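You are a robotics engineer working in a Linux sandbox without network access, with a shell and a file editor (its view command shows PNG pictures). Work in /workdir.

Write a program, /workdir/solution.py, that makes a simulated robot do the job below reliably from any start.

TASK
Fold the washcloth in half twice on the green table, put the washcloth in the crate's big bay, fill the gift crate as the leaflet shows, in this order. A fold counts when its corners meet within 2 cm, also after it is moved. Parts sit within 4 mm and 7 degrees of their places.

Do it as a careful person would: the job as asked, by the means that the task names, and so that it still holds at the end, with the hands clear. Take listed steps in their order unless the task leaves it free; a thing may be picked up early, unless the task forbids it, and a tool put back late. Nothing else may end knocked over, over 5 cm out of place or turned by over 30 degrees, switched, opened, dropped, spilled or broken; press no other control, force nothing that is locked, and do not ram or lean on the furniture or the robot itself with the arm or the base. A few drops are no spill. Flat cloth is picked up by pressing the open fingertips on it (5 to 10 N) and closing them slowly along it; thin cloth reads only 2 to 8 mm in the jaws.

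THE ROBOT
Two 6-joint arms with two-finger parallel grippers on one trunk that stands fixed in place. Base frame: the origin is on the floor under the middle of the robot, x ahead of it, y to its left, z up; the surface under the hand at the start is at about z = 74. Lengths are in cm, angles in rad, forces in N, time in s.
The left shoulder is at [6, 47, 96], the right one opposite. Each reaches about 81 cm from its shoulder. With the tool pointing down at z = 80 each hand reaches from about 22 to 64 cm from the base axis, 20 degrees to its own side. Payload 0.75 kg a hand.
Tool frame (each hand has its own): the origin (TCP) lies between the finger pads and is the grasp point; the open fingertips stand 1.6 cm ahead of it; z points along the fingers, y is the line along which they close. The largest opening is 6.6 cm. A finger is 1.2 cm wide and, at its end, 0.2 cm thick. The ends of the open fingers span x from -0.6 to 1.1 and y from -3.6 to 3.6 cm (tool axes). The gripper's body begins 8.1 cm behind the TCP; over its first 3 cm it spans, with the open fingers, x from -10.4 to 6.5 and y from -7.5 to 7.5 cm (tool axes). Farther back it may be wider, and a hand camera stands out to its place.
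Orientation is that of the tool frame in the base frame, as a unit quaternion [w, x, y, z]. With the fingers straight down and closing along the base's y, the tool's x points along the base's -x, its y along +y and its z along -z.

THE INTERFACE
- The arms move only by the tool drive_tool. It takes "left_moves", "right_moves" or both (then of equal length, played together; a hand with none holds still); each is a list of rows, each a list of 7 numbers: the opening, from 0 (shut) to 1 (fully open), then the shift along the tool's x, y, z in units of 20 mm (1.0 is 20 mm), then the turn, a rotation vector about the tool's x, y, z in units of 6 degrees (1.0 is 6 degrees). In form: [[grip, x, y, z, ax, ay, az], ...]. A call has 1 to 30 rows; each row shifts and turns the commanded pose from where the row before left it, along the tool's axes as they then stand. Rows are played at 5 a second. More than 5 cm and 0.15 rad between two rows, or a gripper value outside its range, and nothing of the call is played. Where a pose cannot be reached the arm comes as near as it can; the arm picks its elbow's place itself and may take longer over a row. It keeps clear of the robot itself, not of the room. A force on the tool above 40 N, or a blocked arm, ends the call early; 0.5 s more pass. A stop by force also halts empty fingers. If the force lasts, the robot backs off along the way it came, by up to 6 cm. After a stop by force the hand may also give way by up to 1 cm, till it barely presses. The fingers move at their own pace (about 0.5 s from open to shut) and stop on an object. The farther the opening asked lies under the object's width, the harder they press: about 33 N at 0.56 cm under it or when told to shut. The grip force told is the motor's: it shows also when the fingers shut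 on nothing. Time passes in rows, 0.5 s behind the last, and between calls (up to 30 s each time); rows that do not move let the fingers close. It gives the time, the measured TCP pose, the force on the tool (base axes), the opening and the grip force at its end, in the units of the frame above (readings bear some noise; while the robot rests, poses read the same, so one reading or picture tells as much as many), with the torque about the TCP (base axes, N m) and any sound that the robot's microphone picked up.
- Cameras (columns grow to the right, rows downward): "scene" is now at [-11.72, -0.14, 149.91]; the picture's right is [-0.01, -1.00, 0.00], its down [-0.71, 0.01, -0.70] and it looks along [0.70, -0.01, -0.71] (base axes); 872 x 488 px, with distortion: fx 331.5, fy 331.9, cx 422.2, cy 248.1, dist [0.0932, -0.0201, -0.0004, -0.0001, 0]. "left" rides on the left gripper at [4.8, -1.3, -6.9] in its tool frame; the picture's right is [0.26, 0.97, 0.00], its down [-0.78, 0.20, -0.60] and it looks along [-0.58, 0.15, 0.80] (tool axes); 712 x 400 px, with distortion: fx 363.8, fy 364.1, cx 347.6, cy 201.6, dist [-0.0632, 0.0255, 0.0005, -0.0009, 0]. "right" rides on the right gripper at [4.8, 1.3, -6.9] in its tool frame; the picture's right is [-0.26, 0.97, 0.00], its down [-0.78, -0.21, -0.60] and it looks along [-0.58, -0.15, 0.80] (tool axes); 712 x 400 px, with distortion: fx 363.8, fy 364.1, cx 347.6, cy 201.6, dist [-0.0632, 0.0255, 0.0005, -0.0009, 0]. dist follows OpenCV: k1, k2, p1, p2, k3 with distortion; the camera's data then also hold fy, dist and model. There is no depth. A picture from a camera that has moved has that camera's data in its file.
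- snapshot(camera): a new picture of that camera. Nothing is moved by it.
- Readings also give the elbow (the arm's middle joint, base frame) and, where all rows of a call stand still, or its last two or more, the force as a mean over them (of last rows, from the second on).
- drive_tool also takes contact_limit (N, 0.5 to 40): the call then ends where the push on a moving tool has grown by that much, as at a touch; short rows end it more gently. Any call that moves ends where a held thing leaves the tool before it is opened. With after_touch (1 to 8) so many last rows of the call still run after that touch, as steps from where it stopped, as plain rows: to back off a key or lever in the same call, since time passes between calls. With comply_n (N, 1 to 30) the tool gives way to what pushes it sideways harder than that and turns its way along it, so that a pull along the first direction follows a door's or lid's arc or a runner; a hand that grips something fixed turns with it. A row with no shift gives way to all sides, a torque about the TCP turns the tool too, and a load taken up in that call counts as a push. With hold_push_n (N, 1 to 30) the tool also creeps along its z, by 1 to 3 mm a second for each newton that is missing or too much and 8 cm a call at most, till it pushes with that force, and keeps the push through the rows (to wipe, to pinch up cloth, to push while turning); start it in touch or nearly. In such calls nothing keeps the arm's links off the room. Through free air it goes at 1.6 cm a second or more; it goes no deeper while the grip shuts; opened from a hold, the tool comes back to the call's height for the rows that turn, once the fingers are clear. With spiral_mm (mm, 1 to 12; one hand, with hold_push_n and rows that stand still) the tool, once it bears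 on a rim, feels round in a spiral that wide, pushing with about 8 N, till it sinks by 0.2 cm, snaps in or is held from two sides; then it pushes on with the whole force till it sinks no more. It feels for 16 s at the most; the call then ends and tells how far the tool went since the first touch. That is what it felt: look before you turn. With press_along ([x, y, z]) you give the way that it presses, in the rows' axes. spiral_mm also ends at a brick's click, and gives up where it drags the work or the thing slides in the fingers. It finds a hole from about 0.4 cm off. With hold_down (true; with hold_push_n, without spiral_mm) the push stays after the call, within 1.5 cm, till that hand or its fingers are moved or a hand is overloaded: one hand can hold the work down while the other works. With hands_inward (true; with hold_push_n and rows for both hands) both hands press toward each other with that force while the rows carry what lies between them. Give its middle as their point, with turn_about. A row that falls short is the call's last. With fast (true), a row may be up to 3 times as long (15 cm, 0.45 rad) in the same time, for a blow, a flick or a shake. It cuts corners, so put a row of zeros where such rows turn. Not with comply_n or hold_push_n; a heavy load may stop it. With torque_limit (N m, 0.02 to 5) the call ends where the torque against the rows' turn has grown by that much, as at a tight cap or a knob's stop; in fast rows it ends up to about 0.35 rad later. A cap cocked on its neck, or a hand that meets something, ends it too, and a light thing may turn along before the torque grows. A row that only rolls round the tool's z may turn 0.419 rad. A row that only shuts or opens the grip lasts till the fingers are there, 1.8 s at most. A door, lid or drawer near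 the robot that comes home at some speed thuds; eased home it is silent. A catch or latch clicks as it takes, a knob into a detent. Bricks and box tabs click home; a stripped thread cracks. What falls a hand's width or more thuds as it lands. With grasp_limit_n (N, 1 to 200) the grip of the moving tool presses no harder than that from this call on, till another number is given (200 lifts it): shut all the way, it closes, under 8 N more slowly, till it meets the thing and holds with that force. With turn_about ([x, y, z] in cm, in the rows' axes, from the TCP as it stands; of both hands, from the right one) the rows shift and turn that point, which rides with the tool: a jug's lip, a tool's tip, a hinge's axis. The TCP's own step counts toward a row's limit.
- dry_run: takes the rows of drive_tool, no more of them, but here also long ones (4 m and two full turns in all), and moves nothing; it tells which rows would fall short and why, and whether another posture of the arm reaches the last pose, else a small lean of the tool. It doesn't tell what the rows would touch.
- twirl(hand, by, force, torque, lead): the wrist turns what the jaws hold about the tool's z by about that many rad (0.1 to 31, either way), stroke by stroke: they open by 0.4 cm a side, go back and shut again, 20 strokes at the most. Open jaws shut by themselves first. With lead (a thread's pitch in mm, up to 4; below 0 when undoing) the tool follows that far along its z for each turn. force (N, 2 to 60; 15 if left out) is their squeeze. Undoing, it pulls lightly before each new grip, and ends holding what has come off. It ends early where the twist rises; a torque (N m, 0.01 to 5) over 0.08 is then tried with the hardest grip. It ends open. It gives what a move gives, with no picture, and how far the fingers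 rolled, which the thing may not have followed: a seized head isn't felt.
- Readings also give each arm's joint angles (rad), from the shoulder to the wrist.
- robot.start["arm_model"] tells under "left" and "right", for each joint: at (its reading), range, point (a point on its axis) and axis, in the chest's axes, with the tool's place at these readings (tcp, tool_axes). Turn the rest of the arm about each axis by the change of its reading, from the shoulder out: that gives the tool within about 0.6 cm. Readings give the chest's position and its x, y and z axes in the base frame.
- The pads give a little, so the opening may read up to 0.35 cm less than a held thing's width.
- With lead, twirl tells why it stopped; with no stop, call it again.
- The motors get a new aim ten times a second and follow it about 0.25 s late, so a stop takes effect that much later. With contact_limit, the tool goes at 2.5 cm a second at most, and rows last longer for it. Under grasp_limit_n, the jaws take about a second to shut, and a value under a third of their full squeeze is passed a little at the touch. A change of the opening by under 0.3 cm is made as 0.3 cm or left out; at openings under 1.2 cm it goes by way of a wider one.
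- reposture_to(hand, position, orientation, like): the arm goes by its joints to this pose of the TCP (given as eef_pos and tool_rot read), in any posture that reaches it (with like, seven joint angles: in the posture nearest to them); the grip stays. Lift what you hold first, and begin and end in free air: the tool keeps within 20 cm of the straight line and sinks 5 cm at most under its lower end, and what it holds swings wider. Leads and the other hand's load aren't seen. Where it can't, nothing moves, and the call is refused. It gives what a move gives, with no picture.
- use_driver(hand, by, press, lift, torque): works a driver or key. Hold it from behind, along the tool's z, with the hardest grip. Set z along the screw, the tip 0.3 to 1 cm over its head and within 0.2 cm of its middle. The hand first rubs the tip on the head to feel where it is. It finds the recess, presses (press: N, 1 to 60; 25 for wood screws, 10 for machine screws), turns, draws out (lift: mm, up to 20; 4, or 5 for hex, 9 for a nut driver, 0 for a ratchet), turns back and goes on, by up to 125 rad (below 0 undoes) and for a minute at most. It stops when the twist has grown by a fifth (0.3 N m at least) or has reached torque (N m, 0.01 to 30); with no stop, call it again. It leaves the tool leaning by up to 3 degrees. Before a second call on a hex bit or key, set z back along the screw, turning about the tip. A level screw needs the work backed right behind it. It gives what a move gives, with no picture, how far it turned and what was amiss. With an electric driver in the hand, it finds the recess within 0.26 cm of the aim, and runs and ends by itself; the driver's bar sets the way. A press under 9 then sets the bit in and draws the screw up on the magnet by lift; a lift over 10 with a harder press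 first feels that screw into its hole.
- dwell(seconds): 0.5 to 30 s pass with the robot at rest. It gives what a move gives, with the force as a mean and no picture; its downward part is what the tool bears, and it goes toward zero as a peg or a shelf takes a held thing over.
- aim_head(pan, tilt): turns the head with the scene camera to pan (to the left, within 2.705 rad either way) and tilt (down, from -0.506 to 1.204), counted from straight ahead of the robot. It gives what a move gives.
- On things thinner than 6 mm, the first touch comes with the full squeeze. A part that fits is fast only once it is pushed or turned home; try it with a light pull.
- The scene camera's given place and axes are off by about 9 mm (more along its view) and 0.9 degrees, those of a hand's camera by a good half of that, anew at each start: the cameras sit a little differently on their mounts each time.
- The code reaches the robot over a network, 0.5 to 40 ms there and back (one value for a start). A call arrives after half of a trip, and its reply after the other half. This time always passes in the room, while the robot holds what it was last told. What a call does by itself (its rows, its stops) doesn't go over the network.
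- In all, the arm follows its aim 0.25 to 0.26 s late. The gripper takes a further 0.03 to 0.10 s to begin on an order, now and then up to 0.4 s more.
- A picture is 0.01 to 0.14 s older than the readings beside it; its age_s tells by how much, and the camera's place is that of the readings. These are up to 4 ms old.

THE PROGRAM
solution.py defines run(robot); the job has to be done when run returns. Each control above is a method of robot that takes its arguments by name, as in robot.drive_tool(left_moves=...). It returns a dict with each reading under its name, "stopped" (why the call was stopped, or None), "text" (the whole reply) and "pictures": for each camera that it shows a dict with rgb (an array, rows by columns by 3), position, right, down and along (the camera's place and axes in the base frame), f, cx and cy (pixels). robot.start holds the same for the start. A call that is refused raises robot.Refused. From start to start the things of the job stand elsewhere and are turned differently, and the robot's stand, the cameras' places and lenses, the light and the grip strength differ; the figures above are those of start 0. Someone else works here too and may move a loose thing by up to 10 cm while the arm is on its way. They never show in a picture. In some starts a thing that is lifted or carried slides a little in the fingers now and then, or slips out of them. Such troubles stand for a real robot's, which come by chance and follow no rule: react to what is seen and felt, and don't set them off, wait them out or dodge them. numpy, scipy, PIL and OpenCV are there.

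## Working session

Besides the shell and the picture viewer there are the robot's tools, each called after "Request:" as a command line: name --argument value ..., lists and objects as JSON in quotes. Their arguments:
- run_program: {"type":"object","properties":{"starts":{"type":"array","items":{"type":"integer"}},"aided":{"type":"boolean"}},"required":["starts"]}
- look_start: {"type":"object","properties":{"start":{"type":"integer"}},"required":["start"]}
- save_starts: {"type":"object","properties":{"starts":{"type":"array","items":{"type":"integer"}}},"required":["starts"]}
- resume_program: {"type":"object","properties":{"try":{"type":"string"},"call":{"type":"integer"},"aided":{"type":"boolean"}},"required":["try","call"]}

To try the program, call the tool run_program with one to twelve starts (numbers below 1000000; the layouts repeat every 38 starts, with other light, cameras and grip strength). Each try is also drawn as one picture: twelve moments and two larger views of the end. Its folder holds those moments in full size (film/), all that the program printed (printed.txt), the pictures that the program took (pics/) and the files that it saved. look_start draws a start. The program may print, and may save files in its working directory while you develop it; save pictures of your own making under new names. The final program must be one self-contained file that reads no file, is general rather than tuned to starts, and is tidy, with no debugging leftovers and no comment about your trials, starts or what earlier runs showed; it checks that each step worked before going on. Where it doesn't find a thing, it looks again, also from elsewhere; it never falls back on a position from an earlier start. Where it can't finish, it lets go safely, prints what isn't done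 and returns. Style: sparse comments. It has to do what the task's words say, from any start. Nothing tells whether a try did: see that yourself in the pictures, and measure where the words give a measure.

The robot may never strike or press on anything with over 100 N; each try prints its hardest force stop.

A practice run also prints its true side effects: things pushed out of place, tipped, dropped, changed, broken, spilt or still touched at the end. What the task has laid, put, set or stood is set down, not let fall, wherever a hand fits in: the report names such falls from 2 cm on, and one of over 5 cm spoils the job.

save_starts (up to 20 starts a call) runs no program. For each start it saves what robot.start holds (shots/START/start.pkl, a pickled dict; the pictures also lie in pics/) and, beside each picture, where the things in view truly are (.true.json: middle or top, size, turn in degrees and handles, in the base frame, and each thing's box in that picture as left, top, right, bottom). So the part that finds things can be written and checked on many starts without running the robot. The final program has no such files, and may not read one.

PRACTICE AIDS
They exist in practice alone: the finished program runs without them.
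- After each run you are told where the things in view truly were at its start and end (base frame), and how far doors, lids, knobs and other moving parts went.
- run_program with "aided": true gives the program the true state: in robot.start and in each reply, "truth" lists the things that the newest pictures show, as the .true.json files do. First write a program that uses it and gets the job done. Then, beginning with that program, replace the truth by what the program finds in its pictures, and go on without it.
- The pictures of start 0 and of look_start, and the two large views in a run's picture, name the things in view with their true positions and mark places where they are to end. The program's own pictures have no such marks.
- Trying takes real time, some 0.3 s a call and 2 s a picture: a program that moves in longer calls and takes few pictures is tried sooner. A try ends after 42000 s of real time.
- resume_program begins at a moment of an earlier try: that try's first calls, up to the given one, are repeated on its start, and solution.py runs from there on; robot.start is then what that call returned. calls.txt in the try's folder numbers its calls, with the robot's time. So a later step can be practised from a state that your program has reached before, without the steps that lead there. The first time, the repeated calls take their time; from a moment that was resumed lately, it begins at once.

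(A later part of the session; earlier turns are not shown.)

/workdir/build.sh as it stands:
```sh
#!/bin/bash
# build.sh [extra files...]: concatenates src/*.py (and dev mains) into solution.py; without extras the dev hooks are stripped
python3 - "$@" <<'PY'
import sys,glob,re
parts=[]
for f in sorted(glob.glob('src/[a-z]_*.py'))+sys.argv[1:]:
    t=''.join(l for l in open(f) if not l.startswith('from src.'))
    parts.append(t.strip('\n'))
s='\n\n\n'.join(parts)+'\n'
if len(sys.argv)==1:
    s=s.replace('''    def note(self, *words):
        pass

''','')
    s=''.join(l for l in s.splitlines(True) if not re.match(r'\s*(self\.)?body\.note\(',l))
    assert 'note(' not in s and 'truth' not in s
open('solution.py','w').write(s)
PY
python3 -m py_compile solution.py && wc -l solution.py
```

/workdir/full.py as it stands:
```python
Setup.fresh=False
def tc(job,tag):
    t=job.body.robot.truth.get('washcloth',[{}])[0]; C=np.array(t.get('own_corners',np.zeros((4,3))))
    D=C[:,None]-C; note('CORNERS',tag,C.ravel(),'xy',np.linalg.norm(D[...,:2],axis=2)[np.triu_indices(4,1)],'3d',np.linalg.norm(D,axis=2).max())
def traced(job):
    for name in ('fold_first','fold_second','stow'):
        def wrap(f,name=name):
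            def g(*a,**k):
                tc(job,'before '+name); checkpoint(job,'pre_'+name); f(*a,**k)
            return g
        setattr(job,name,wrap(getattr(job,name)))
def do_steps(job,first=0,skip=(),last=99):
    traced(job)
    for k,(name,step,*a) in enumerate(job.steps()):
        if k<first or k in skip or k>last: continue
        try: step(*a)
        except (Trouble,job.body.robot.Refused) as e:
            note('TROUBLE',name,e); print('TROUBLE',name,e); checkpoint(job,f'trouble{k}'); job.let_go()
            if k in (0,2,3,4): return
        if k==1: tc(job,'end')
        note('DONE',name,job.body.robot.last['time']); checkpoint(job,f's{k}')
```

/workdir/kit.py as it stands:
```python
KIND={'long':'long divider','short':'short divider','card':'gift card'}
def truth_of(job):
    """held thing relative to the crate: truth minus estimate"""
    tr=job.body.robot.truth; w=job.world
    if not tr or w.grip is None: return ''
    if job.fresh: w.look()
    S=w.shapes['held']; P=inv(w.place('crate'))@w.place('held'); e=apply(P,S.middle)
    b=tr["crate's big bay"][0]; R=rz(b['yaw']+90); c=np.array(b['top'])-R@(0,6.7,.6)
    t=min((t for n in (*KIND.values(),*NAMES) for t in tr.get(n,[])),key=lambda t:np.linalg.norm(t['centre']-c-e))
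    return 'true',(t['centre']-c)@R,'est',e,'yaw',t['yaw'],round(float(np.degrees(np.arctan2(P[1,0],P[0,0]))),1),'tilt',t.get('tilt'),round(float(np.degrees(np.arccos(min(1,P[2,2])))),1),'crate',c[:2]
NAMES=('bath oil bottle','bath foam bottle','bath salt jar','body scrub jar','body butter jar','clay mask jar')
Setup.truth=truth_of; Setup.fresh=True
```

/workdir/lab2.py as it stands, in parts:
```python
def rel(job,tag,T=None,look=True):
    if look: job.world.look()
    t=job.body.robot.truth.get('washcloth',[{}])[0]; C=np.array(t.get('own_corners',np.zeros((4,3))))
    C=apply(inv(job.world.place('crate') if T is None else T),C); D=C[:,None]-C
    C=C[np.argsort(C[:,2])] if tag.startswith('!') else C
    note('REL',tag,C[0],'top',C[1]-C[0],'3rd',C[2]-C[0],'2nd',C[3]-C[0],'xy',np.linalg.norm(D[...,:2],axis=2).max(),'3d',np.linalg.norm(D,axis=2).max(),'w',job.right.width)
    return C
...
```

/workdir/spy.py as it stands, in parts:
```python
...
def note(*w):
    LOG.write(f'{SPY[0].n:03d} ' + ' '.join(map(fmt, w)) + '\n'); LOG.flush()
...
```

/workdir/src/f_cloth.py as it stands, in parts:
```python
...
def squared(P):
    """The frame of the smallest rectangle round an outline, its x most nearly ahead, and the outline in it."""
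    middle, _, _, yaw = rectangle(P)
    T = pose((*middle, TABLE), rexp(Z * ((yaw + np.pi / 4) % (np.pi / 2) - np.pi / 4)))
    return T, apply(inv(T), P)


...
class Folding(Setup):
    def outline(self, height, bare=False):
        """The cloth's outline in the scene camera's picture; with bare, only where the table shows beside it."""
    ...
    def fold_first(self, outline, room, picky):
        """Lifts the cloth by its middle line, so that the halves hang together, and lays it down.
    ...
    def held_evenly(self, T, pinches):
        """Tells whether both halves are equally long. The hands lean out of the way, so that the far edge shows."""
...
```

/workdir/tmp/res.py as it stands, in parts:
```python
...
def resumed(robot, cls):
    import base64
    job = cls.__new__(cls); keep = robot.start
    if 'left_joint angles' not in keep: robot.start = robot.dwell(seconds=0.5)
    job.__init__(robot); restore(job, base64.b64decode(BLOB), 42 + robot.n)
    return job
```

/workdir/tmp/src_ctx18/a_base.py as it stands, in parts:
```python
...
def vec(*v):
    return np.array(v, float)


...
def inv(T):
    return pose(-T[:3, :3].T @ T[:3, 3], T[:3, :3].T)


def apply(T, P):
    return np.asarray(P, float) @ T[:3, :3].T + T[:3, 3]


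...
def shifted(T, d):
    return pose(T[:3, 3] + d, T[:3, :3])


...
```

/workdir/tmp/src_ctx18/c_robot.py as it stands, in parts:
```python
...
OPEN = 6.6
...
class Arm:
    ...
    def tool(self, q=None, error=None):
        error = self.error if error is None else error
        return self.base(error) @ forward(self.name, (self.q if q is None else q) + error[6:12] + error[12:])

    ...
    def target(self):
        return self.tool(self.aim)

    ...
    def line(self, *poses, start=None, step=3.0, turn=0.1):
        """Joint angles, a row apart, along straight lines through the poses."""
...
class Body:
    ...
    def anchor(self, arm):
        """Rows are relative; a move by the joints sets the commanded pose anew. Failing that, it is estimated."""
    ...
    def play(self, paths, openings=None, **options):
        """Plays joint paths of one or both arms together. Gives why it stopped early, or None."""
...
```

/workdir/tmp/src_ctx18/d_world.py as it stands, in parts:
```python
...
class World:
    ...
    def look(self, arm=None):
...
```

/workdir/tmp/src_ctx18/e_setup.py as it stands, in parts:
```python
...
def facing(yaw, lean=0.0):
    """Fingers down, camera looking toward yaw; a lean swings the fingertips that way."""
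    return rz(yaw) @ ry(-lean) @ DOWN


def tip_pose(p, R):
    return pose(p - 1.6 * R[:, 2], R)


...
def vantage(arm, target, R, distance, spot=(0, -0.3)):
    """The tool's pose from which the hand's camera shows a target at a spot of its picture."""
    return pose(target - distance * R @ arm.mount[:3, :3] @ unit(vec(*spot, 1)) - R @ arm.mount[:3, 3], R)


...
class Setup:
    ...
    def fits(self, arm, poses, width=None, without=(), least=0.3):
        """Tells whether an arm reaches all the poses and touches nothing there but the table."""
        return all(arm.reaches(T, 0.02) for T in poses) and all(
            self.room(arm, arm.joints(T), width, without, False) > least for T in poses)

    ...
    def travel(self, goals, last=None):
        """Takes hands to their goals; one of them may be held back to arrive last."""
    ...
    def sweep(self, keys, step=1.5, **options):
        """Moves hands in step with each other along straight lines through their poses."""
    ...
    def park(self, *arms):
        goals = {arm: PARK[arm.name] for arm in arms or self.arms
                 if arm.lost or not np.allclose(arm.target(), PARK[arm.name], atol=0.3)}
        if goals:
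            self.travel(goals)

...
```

```bash
cd /workdir && ./res.sh 102_start67 pre_fold_first && cat >> lab3.py <<'EOF'
def drape_lab(job):
    def drape(T,plan,picky):
        self=job; pinches={arm:plan[arm][0] for arm in plan}
        self.held_evenly(T,pinches)
        self.sweep({arm:plan[arm][1][:2] for arm in plan},2.0)
        for k in range(2,len(DRAPE)+1):
            self.sweep({arm:plan[arm][1][k:k+1] for arm in plan})
            job.world.look(); C=np.array(job.body.robot.truth['washcloth'][0]['own_corners'])[o]
            note('K',DRAPE[k-1],'L',C[0],C[1]-C[0],'R',C[3],C[2]-C[3])
        self.body.play({arm:[arm.aim]*3+arm.line(shifted(arm.target(),4*Z),step=1.5) for arm in plan},{arm:[1,1.8] for arm in plan})
        job.world.look(); C=np.array(job.body.robot.truth['washcloth'][0]['own_corners'])[o]
        note('K released','L',C[0],C[1]-C[0],'R',C[3],C[2]-C[3])
    job.world.look(); C0=np.array(job.body.robot.truth['washcloth'][0]['own_corners'])[:,:2]; d=C0-C0.mean(0)
    o=[np.argmax(d@k) for k in ((-1,1),(1,1),(1,-1),(-1,-1))]
    job.drape=drape
    job.fold_first(job.outline(.3),.5,True)
EOF
cat > m48.py <<'EOF'
DRAPE = ((21, 15.8, 12), (20, 14.8, 15), (12.6, 11.8, 50), (7.5, 6, 60), (5.5, 6, 60), (3.5, 5.5, 60), (0, 1.2, 30))
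@guarded
def run(robot):
    job=resumed(robot,Job); drape_lab(job)
EOF
./build.sh spy.py tmp/res.py kit.py full.py lab3.py m48.py
```

```text
resume runs/102_start67 call 22
2518 solution.py
```

Request:
resume_program --try "102_start67" --call 22 --aided true

```text
start 67: the program ran to its end; ended at 70 s after 29 calls; force stops 0; side effects: none; picture: runs/111_start67/film.png
truly, at the start (base frame, cm): washcloth middle [50.2, 6.2, 74.4], its own corners [[35.3, 21.0, 74.3], [35.3, -8.4, 74.3], [64.5, -8.3, 74.4], [65.1, 20.7, 74.3]], 99% lying open; green table top [65.5, -3.0, 74.0], turned -90.0 degrees; crate's big bay top [38.3, -23.3, 74.6], turned -90.0 degrees; long divider middle [42.2, 33.0, 76.5], turned -122.0 degrees; short divider middle [40.1, 38.1, 76.5], turned -122.0 degrees; short divider middle [36.3, 40.5, 76.5], turned -122.0 degrees; gift card middle [32.7, 30.5, 77.2], turned -122.0 degrees; bath oil bottle middle [72.3, -37.7, 78.9], turned -147.0 degrees; bath foam bottle middle [71.1, -29.5, 78.9], turned -14.0 degrees; bath salt jar middle [65.2, -18.4, 77.7], turned 125.0 degrees; body scrub jar middle [64.7, -46.7, 77.7], turned -64.0 degrees; body butter jar middle [56.4, -16.6, 77.2], turned -49.0 degrees; clay mask jar middle [56.2, -28.7, 77.2], turned -105.0 degrees; divider rack middle [38.4, 35.4, 74.7], turned -122.0 degrees; lane divider middle [61.0, -80.5, 76.9], turned -90.0 degrees; lane divider middle [61.0, -85.5, 76.9], turned -90.0 degrees
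truly, at the end (base frame, cm): washcloth middle [38.2, 6.7, 74.6], its own corners [[44.6, 21.2, 74.3], [44.7, -8.6, 74.4], [45.0, -7.7, 74.9], [45.6, 21.9, 74.8]], 51% lying open; green table top [65.5, -3.0, 74.0], turned -90.0 degrees; long divider middle [42.2, 33.0, 76.5], turned -122.0 degrees; short divider middle [40.1, 38.1, 76.5], turned -122.0 degrees; short divider middle [36.3, 40.5, 76.5], turned -122.0 degrees; gift card middle [32.7, 30.5, 77.2], turned -122.0 degrees; bath oil bottle middle [72.3, -37.7, 78.9], turned -147.0 degrees; bath foam bottle middle [71.1, -29.5, 78.9], turned -14.0 degrees; bath salt jar middle [65.2, -18.4, 77.7], turned 125.0 degrees; body scrub jar middle [64.7, -46.7, 77.7], turned -64.0 degrees; body butter jar middle [56.4, -16.6, 77.2], turned -49.0 degrees; clay mask jar middle [56.2, -28.7, 77.2], turned -105.0 degrees; divider rack middle [38.4, 35.4, 74.7], turned -122.0 degrees; gift crate middle [38.0, -30.0, 76.6], turned -90.0 degrees
```

```bash
cd /workdir && grep -vE "observe|wide" runs/111_*/log.txt | cut -c1-200
```

```text
031 pinch None (([-0.4   0.89 -0.02] 0.50) ([-0.73 -0.54  0.12] 0.39))
034 lifted None (0.50 0.39)
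036 off middle [0.09 0.28] [[ -0.47  10.43   3.91] [ -0.39 -10.41   3.87]]
039 K (20 14.80 15) L [50.4 20.8 75. ] [ 1.8  0.9 -0.2] R [51.  -8.2 74.8] [0.7 0.9 0.6]
041 K (12.60 11.80 50) L [49.4 21.2 74.3] [1.4 0.6 0. ] R [49.5 -8.5 74.3] [0.8 0.8 0.2]
043 K (7.50 6 60) L [49.3 21.1 74.3] [1.3 0.6 0.5] R [49.5 -8.5 74.4] [0.9 0.7 0.5]
045 K (5.50 6 60) L [48.1 21.1 74.3] [1.2 0.6 0.5] R [48.2 -8.6 74.4] [0.6 0.8 0.5]
047 K (3.50 5.50 60) L [46.3 21.1 74.3] [1.2 0.6 0.5] R [46.4 -8.6 74.4] [0.6 0.8 0.5]
049 K (0 1.20 30) L [44.6 21.2 74.3] [1.1 0.6 0.6] R [44.7 -8.5 74.4] [0.3 0.8 0.5]
051 K released L [44.6 21.2 74.3] [1.  0.7 0.5] R [44.7 -8.6 74.4] [0.3 0.9 0.5]
```

```bash
cd /workdir; ./res.sh 097_start75 pre_stow && cat > m49.py <<'EOF'
@guarded
def run(robot):
    job=resumed(robot,Job); w=job.world
    T,Q=squared(job.outline(1.3)); rel(job,'start',T,False)
    corner=apply(T,vec(Q[:,0].max()-1,Q[:,1].max()-1,1.2))
    for yaw,lean,d in ((-90,0,18),(-90,25,18),(-135,10,18),(-45,0,18)):
        U=vantage(job.left,corner,facing(yaw,lean),d,(0,-.15))
        note(yaw,lean,U[:3,3],job.fits(job.left,[U]))
        if job.fits(job.left,[U]):
            job.travel({job.left:U}); w.look(job.left)
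EOF
./build.sh spy.py tmp/res.py kit.py full.py lab2.py m49.py
```

```text
resume runs/097_start75 call 71
2558 solution.py
```

Request:
resume_program --try "097_start75" --call 71 --aided true

```text
start 75: the program ran to its end; ended at 114 s after 9 calls; force stops 0; side effects: none; picture: runs/112_start75/film.png
truly, at the start (base frame, cm): washcloth middle [50.8, 3.9, 74.4], its own corners [[36.1, 18.9, 74.3], [35.7, -10.5, 74.3], [64.9, -10.8, 74.4], [65.9, 18.2, 74.3]], 98% lying open; green table top [65.5, -3.0, 74.0], turned -90.0 degrees; crate's big bay top [38.3, -23.3, 74.6], turned -90.0 degrees; long divider middle [46.0, 37.0, 76.5], turned -95.0 degrees; short divider middle [41.8, 40.6, 76.5], turned -95.0 degrees; short divider middle [37.3, 41.0, 76.5], turned -95.0 degrees; gift card middle [38.7, 30.4, 77.2], turned -95.0 degrees; bath oil bottle middle [53.9, -50.1, 78.9], turned -19.0 degrees; bath foam bottle middle [67.9, -11.6, 78.9], turned 15.0 degrees; bath salt jar middle [69.6, -43.3, 77.7], turned -5.0 degrees; body scrub jar middle [55.7, -19.5, 77.7], turned -147.0 degrees; body butter jar middle [62.9, -34.1, 77.2], turned 149.0 degrees; clay mask jar middle [65.0, -23.5, 77.2], turned 123.0 degrees; gift crate middle [38.0, -30.0, 76.6], turned -90.0 degrees; divider rack middle [41.5, 37.4, 74.7], turned -95.0 degrees
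truly, at the end (base frame, cm): washcloth middle [38.7, 7.0, 75.4], its own corners [[45.3, 12.8, 74.3], [43.8, 14.0, 76.3], [45.7, 15.5, 74.8], [46.1, 13.9, 74.7]], 28% lying open; green table top [65.5, -3.0, 74.0], turned -90.0 degrees; crate's big bay top [38.3, -23.3, 74.6], turned -90.0 degrees; long divider middle [46.0, 37.0, 76.5], turned -95.0 degrees; short divider middle [41.8, 40.6, 76.5], turned -95.0 degrees; short divider middle [37.3, 41.0, 76.5], turned -95.0 degrees; gift card middle [38.7, 30.4, 77.2], turned -95.0 degrees; bath oil bottle middle [53.9, -50.1, 78.9], turned -19.0 degrees; bath foam bottle middle [67.9, -11.6, 78.9], turned 15.0 degrees; bath salt jar middle [69.6, -43.3, 77.7], turned -5.0 degrees; body scrub jar middle [55.7, -19.5, 77.7], turned -147.0 degrees; body butter jar middle [62.9, -34.1, 77.2], turned 149.0 degrees; clay mask jar middle [65.0, -23.5, 77.2], turned 123.0 degrees; divider rack middle [41.5, 37.4, 74.7], turned -95.0 degrees; gift crate middle [38.0, -30.0, 76.6], turned -90.0 degrees
```

```bash
cd /workdir && cut -c1-200 runs/112_*/log.txt; ls runs/112_*/pics | tail -12; cat pics.py
```

```text
072 REL start [6.23 5.24 0.3 ] top [-1.49  1.21  2.  ] 3rd [0.42 2.7  0.5 ] 2nd [0.81 1.09 0.4 ] xy 2.73 3d 2.85 w 5.04
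072 -90 0 [45.4  18.6  84.01] True
074 -90 25 [45.4  21.96 81.56] True
076 -135 10 [49.38 19.01 83.21] True
078 -45 0 [42.88 16.96 84.01] True
087_scene.json
087_scene.png
088_scene.json
088_scene.png
090_left.json
090_left.png
092_left.json
092_left.png
095_left.json
095_left.png
097_left.json
097_left.png
import sys,glob,cv2
from dev import grid
# pics.py run cols scale names...
run=sorted(glob.glob('runs/'+sys.argv[1]+'*'))[0]; n=int(sys.argv[2]); k=float(sys.argv[3])
fs=[]
for a in sys.argv[4:] or ['']:
    crop=None
    if ':' in a: a,c=a.split(':'); crop=list(map(int,c.split(',')))
    for f in sorted(glob.glob(f'{run}/{a}.png' if '/' in a else f'{run}/pics/*{a}*.png')): fs.append((f,crop))
ims=[]
for f,c in fs:
    im=cv2.imread(f)
    if c: im=im[c[1]:c[3],c[0]:c[2]]
    im=cv2.resize(im,None,fx=k,fy=k,interpolation=cv2.INTER_AREA if k<1 else cv2.INTER_CUBIC)
    cv2.putText(im,f.split('/')[-1][:-4],(3,14),0,.45,(0,0,255),1); ims.append(im)
grid(ims,n); print(len(ims))
```

```bash
cd /workdir && python3 pics.py 112 2 1 090_left 092_left 095_left 097_left
```

```text
4
```

View /workdir/tmp/m.png

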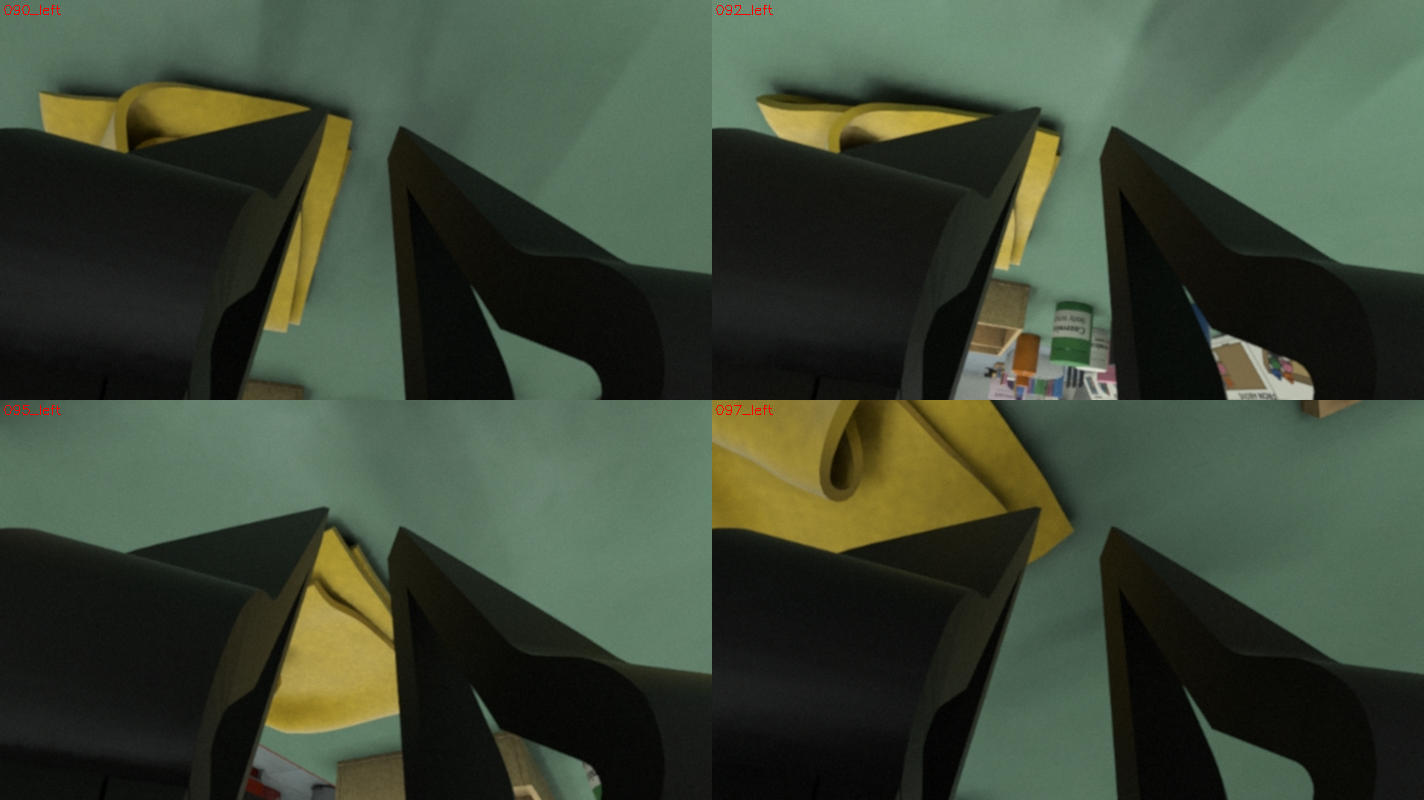

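```bash
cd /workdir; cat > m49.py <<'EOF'
def peek(job,T,Q):
    at=apply(T,vec(0,Q[:,1].max()-2,1.2)); job.left.opening=OPEN
    U=vantage(job.left,at,facing(-90,10),24,(0,-.25)); job.travel({job.left:U}); job.world.look(job.left); job.park()
def smooth(job,T,x,y,w0,w1,push,h=2.2):
    body=job.body
    arm,U=next((arm,U) for lean in (0,10,20,30) for arm in (job.right,job.left) for U in [T@tip_pose(vec(x,y,h),facing(-90*arm.side,lean))] if job.fits(arm,[U,shifted(U,4*Z)],w1))
    arm.opening=w0; job.travel({arm:shifted(U,4*Z)}); job.sweep({arm:[U]},.8)
    body.play({arm:[arm.aim]*3},hold_push_n=push); rel(job,'down',T); note(arm.name,apply(inv(T)@arm.tool(),1.6*Z),arm.force)
    body.play({arm:[arm.aim]*8},{arm:list(np.linspace(w0,w1,8))},hold_push_n=push); rel(job,'spread',T)
    job.sweep({arm:[shifted(U,5*Z)]},1.2); body.anchor(arm); job.park(); rel(job,'up',T)
@guarded
def run(robot):
    job=resumed(robot,Job); w=job.world
    T,Q=squared(job.outline(1.3)); rel(job,'start',T,False); note(Q.min(0),Q.max(0))
    peek(job,T,Q)
    smooth(job,T,Q[:,0].max()-7.5,Q[:,1].max()-4,3.5,6.6,2)
    peek(job,T,Q)
EOF
./build.sh spy.py tmp/res.py kit.py full.py lab2.py m49.py
```

```text
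2565 solution.py
```

Request:
resume_program --try "097_start75" --call 71 --aided true

```text
start 75: the program ran to its end; ended at 132 s after 17 calls; force stops 0; side effects: none; picture: runs/113_start75/film.png
truly, at the start (base frame, cm): washcloth middle [50.8, 3.9, 74.4], its own corners [[36.1, 18.9, 74.3], [35.7, -10.5, 74.3], [64.9, -10.8, 74.4], [65.9, 18.2, 74.3]], 98% lying open; green table top [65.5, -3.0, 74.0], turned -90.0 degrees; crate's big bay top [38.3, -23.3, 74.6], turned -90.0 degrees; long divider middle [46.0, 37.0, 76.5], turned -95.0 degrees; short divider middle [41.8, 40.6, 76.5], turned -95.0 degrees; short divider middle [37.3, 41.0, 76.5], turned -95.0 degrees; gift card middle [38.7, 30.4, 77.2], turned -95.0 degrees; bath oil bottle middle [53.9, -50.1, 78.9], turned -19.0 degrees; bath foam bottle middle [67.9, -11.6, 78.9], turned 15.0 degrees; bath salt jar middle [69.6, -43.3, 77.7], turned -5.0 degrees; body scrub jar middle [55.7, -19.5, 77.7], turned -147.0 degrees; body butter jar middle [62.9, -34.1, 77.2], turned 149.0 degrees; clay mask jar middle [65.0, -23.5, 77.2], turned 123.0 degrees; gift crate middle [38.0, -30.0, 76.6], turned -90.0 degrees; divider rack middle [41.5, 37.4, 74.7], turned -95.0 degrees
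truly, at the end (base frame, cm): washcloth middle [37.9, 7.1, 75.4], its own corners [[44.1, 13.3, 74.3], [42.5, 14.4, 76.0], [44.3, 16.0, 74.8], [44.8, 14.5, 74.7]], 27% lying open; green table top [65.5, -3.0, 74.0], turned -90.0 degrees; crate's big bay top [38.3, -23.3, 74.6], turned -90.0 degrees; long divider middle [46.0, 37.0, 76.5], turned -95.0 degrees; short divider middle [41.8, 40.6, 76.5], turned -95.0 degrees; short divider middle [37.3, 41.0, 76.5], turned -95.0 degrees; gift card middle [38.7, 30.4, 77.2], turned -95.0 degrees; bath oil bottle middle [53.9, -50.1, 78.9], turned -19.0 degrees; bath foam bottle middle [67.9, -11.6, 78.9], turned 15.0 degrees; bath salt jar middle [69.6, -43.3, 77.7], turned -5.0 degrees; body scrub jar middle [55.7, -19.5, 77.7], turned -147.0 degrees; body butter jar middle [62.9, -34.1, 77.2], turned 149.0 degrees; clay mask jar middle [65.0, -23.5, 77.2], turned 123.0 degrees; divider rack middle [41.5, 37.4, 74.7], turned -95.0 degrees; gift crate middle [38.0, -30.0, 76.6], turned -90.0 degrees
```

```bash
cd /workdir && cut -c1-200 runs/113_*/log.txt; ls runs/113_*/pics | grep png | tail -8
```

```text
072 REL start [6.23 5.24 0.3 ] top [-1.49  1.21  2.  ] 3rd [0.42 2.7  0.5 ] 2nd [0.81 1.09 0.4 ] xy 2.73 3d 2.85 w 5.04
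072 [-8.07 -8.17  1.3 ] [8.07 8.17 1.3 ]
079 REL down [6.23 5.24 0.3 ] top [-1.59  1.21  1.7 ] 3rd [0.42 2.7  0.5 ] 2nd [0.81 1.09 0.4 ] xy 2.73 3d 2.77 w 5.04
079 left [0.6  3.95 2.16] [ 0.  -1.   3.5]
081 REL spread [5.13 5.55 0.2 ] top [-1.59  1.21  1.5 ] 3rd [0.22 2.8  0.8 ] 2nd [0.71 1.29 0.6 ] xy 2.81 3d 2.92 w 5.04
085 REL up [5.03 5.75 0.3 ] top [-1.59  1.11  1.7 ] 3rd [0.22 2.7  0.5 ] 2nd [0.71 1.19 0.4 ] xy 2.71 3d 2.75 w 5.04
088_scene.png
089_scene.png
091_left.png
098_scene.png
100_scene.png
104_scene.png
106_left.png
```

```bash
cd /workdir && python3 pics.py 113 2 1 091_left 106_left
```

```text
2
```

View /workdir/tmp/m.png

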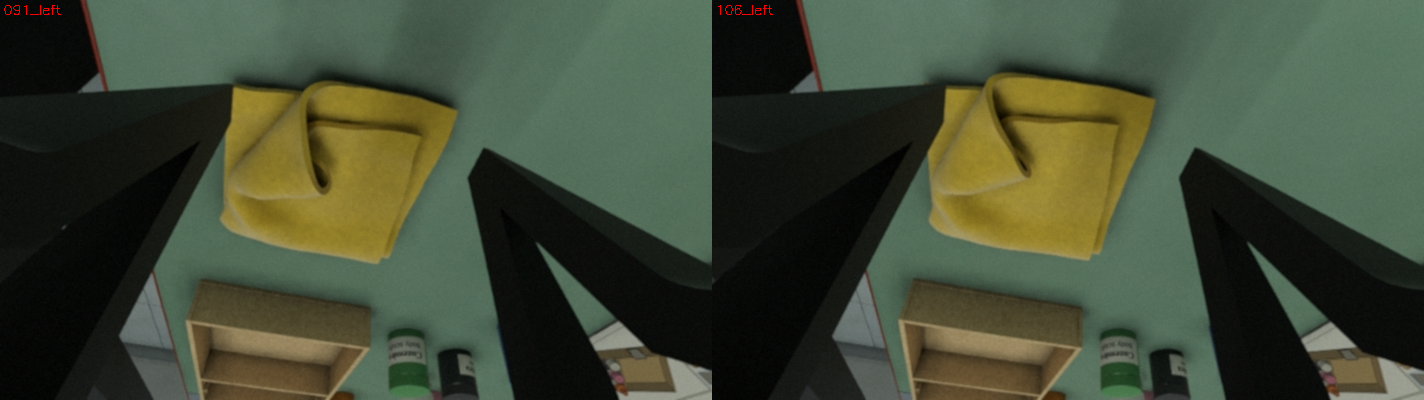

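```bash
cd /workdir; cat t73.py; sed -n 1,110p src/b_vision.py
```

```text
import cv2,numpy as np,glob,sys
from dev import grid
# t73.py RUN n0 n1 : scene crops round the cloth
d=glob.glob('runs/'+sys.argv[1]+'*')[0]; a,b=map(int,sys.argv[2:4]); ims=[]
for f in sorted(glob.glob(d+'/pics/*scene.png')):
    n=int(f.split('/')[-1][:3])
    if not a<=n<=b: continue
    im=cv2.imread(f); hsv=cv2.cvtColor(im,cv2.COLOR_BGR2HSV); m=(hsv[...,0]>20)&(hsv[...,0]<32)&(hsv[...,1]>150)
    m[:215]=0; v,u=np.nonzero(m); cu,cv=(int(np.median(u))+5,int(np.median(v))-8) if len(u) else (400,280)
    c=cv2.resize(im[cv-52:cv+52,cu-72:cu+72],None,fx=2.6,fy=2.6,interpolation=cv2.INTER_CUBIC); cv2.putText(c,f'{n}',(3,14),0,.5,(0,0,255),1); ims.append(c)
grid(ims,4)
from src.a_base import *


# Pictures and edge fitting

PAINT = {
    "table": ((112, 156, 135),) * 2,
    "wood": ((208, 180, 135), (128, 96, 58)),
    "rack": ((165, 132, 95), (100, 76, 50)),
    "purple": ((118, 76, 116), (68, 38, 64)),
    "card": ((225, 222, 212), (165, 160, 150)),
    "brass": ((190, 150, 45), (105, 80, 22)),
    "cloth": ((222, 196, 62), (170, 145, 40)),
    "orange": ((235, 140, 55), (170, 90, 25)),
    "blue": ((75, 120, 200), (35, 70, 140)),
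    "pink": ((232, 150, 190), (165, 95, 125)),
    "green": ((80, 165, 95), (42, 105, 55)),
    "white": ((232, 236, 238), (165, 170, 168)),
    "black": ((62, 66, 72), (28, 31, 33)),
    "finger": ((30, 32, 32),) * 2,
}


# Log red/green, log blue/green, and the range of log brightness, all against the table's colour
TONES = (("table", 0, 0, -0.9, 0.4), ("cloth", 0.41, -0.87, -1.2, 0.5), ("cloth", 0.36, -0.6, -0.8, 0.5),
         ("wood", 0.46, -0.23, -1.0, 0.5), ("orange", 0.78, -0.75, -0.9, 0.3), ("orange", 0.66, -0.34, 0, 0.4),
         ("blue", -0.3, 0.57, -0.9, 0.1), ("pink", 0.65, 0.28, -0.35, 0.6), ("purple", 0.62, 0.33, -1.6, -0.45),
         ("green", -0.31, -0.35, -1.0, 0.1), ("white", 0.24, 0.1, -0.05, 0.9), ("black", 0.2, 0.15, -2.5, -0.6))


def tones(img):
    log = np.log(img + 2)
    return np.stack([log[..., 0] - log[..., 1], log[..., 2] - log[..., 1], log.mean(-1)], -1)


class View:
    """One picture with its lens; points are in the camera's own frame."""

    def __init__(self, picture):
        self.rgb = np.ascontiguousarray(picture["rgb"][..., :3])
        self.h, self.w = self.rgb.shape[:2]
        self.f = vec(picture["f"], picture.get("fy", picture["f"]))
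        self.c = vec(picture["cx"], picture["cy"]) - 0.5
        self.dist = np.array(picture.get("dist", np.zeros(5)), float)
        U, _, V = np.linalg.svd(np.array([picture["right"], picture["down"], picture["along"]], float).T)
        self.told = pose(picture["position"], U @ V)
        self.img = self.rgb.astype(np.float32)
        self.free = np.ones((self.h, self.w), bool)
        self.label = self.arm = None

    def cover(self, P):
        """Leaves out what lies behind a convex body."""
        uv = self.project(P[np.hypot(P[:, 0], P[:, 1]) < 1.7 * P[:, 2]])
        if len(uv) > 2:
            mask, hull = np.zeros((self.h, self.w), np.uint8), cv2.convexHull(uv.round().astype(np.int32))
            cv2.fillConvexPoly(mask, hull, 1)
            self.free &= cv2.polylines(mask, [hull], True, 1, 6) == 0

    def table_tone(self):
        """The table's colour, from the part of it within reach, and how much of that shows."""
        P = np.stack(np.meshgrid(np.arange(28, 85.0), np.arange(-55, 45.0), [TABLE]), -1).reshape(-1, 3)
        C = apply(inv(self.told), P)
        uv = self.project(C)
        tone = tones(self.sample(uv[self.sees(uv) & (C[:, 2] > 2)], cv2.blur(self.img, (3, 3))))
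        middle = vec(-0.3, -0.14, 4.8)
        for width in (0.17, 0.1, 0.06):
            m = (np.abs(tone - middle) < (width, width, 0.7)).all(1)
            middle = np.median(tone[m], 0) if m.any() else middle
        return middle, m.sum()

    def sort_colours(self, table):
        tone = tones(cv2.GaussianBlur(self.img, (0, 0), 0.8)) - table.astype(np.float32)
        gap = np.array([np.hypot(np.hypot(tone[..., 0] - a, tone[..., 1] - b),
                                 0.5 * (tone[..., 2] - np.clip(tone[..., 2], low, high)))
                        for _, a, b, low, high in TONES])
        self.label = np.where((gap.min(0) < 0.25) & self.free, gap.argmin(0), -1)

    def shows(self, camera, P, *paints):
        """For points in the base frame: 1 where the picture has one of the paints."""
        C = apply(inv(camera), P)
        uv = self.project(C)
        return self.sample(uv, self.mask(*paints).astype(np.float32)) * (self.sees(uv, 0) & (C[..., 2] > 1))

    def mask(self, *paints):
        return np.isin(self.label, [i for i, tone in enumerate(TONES) if tone[0] in paints])

    def project(self, P):
        P = np.asarray(P, float)
        n = P[..., :2] / np.maximum(P[..., 2:], 1e-3)
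        r2 = np.minimum((n * n).sum(-1), 3.0)
        k1, k2, p1, p2, k3 = self.dist
        x, y = np.clip(n[..., 0], -2, 2), np.clip(n[..., 1], -2, 2)
        skew = np.stack([2 * p1 * x * y + p2 * (r2 + 2 * x * x), p1 * (r2 + 2 * y * y) + 2 * p2 * x * y], -1)
        return (n * (1 + r2 * (k1 + r2 * (k2 + r2 * k3)))[..., None] + skew) * self.f + self.c

    def rays(self, uv):
        uv = np.asarray(uv, float)
        d = np.concatenate([(uv - self.c) / self.f, np.ones(uv.shape[:-1] + (1,))], -1)
        for _ in range(8):
            d[..., :2] += 0.9 * (uv - self.project(d)) / self.f
        return unit(d)

    def sees(self, uv, margin=3):
        u, v = uv[..., 0], uv[..., 1]
        inside = (u > margin) & (v > margin) & (u < self.w - 1 - margin) & (v < self.h - 1 - margin)
        return inside & self.free[np.clip(v, 0, self.h - 1).astype(int), np.clip(u, 0, self.w - 1).astype(int)]

    def sample(self, uv, img=None):
        img = self.img if img is None else img
        flat = np.asarray(uv, np.float32).reshape(-1, 2)
```

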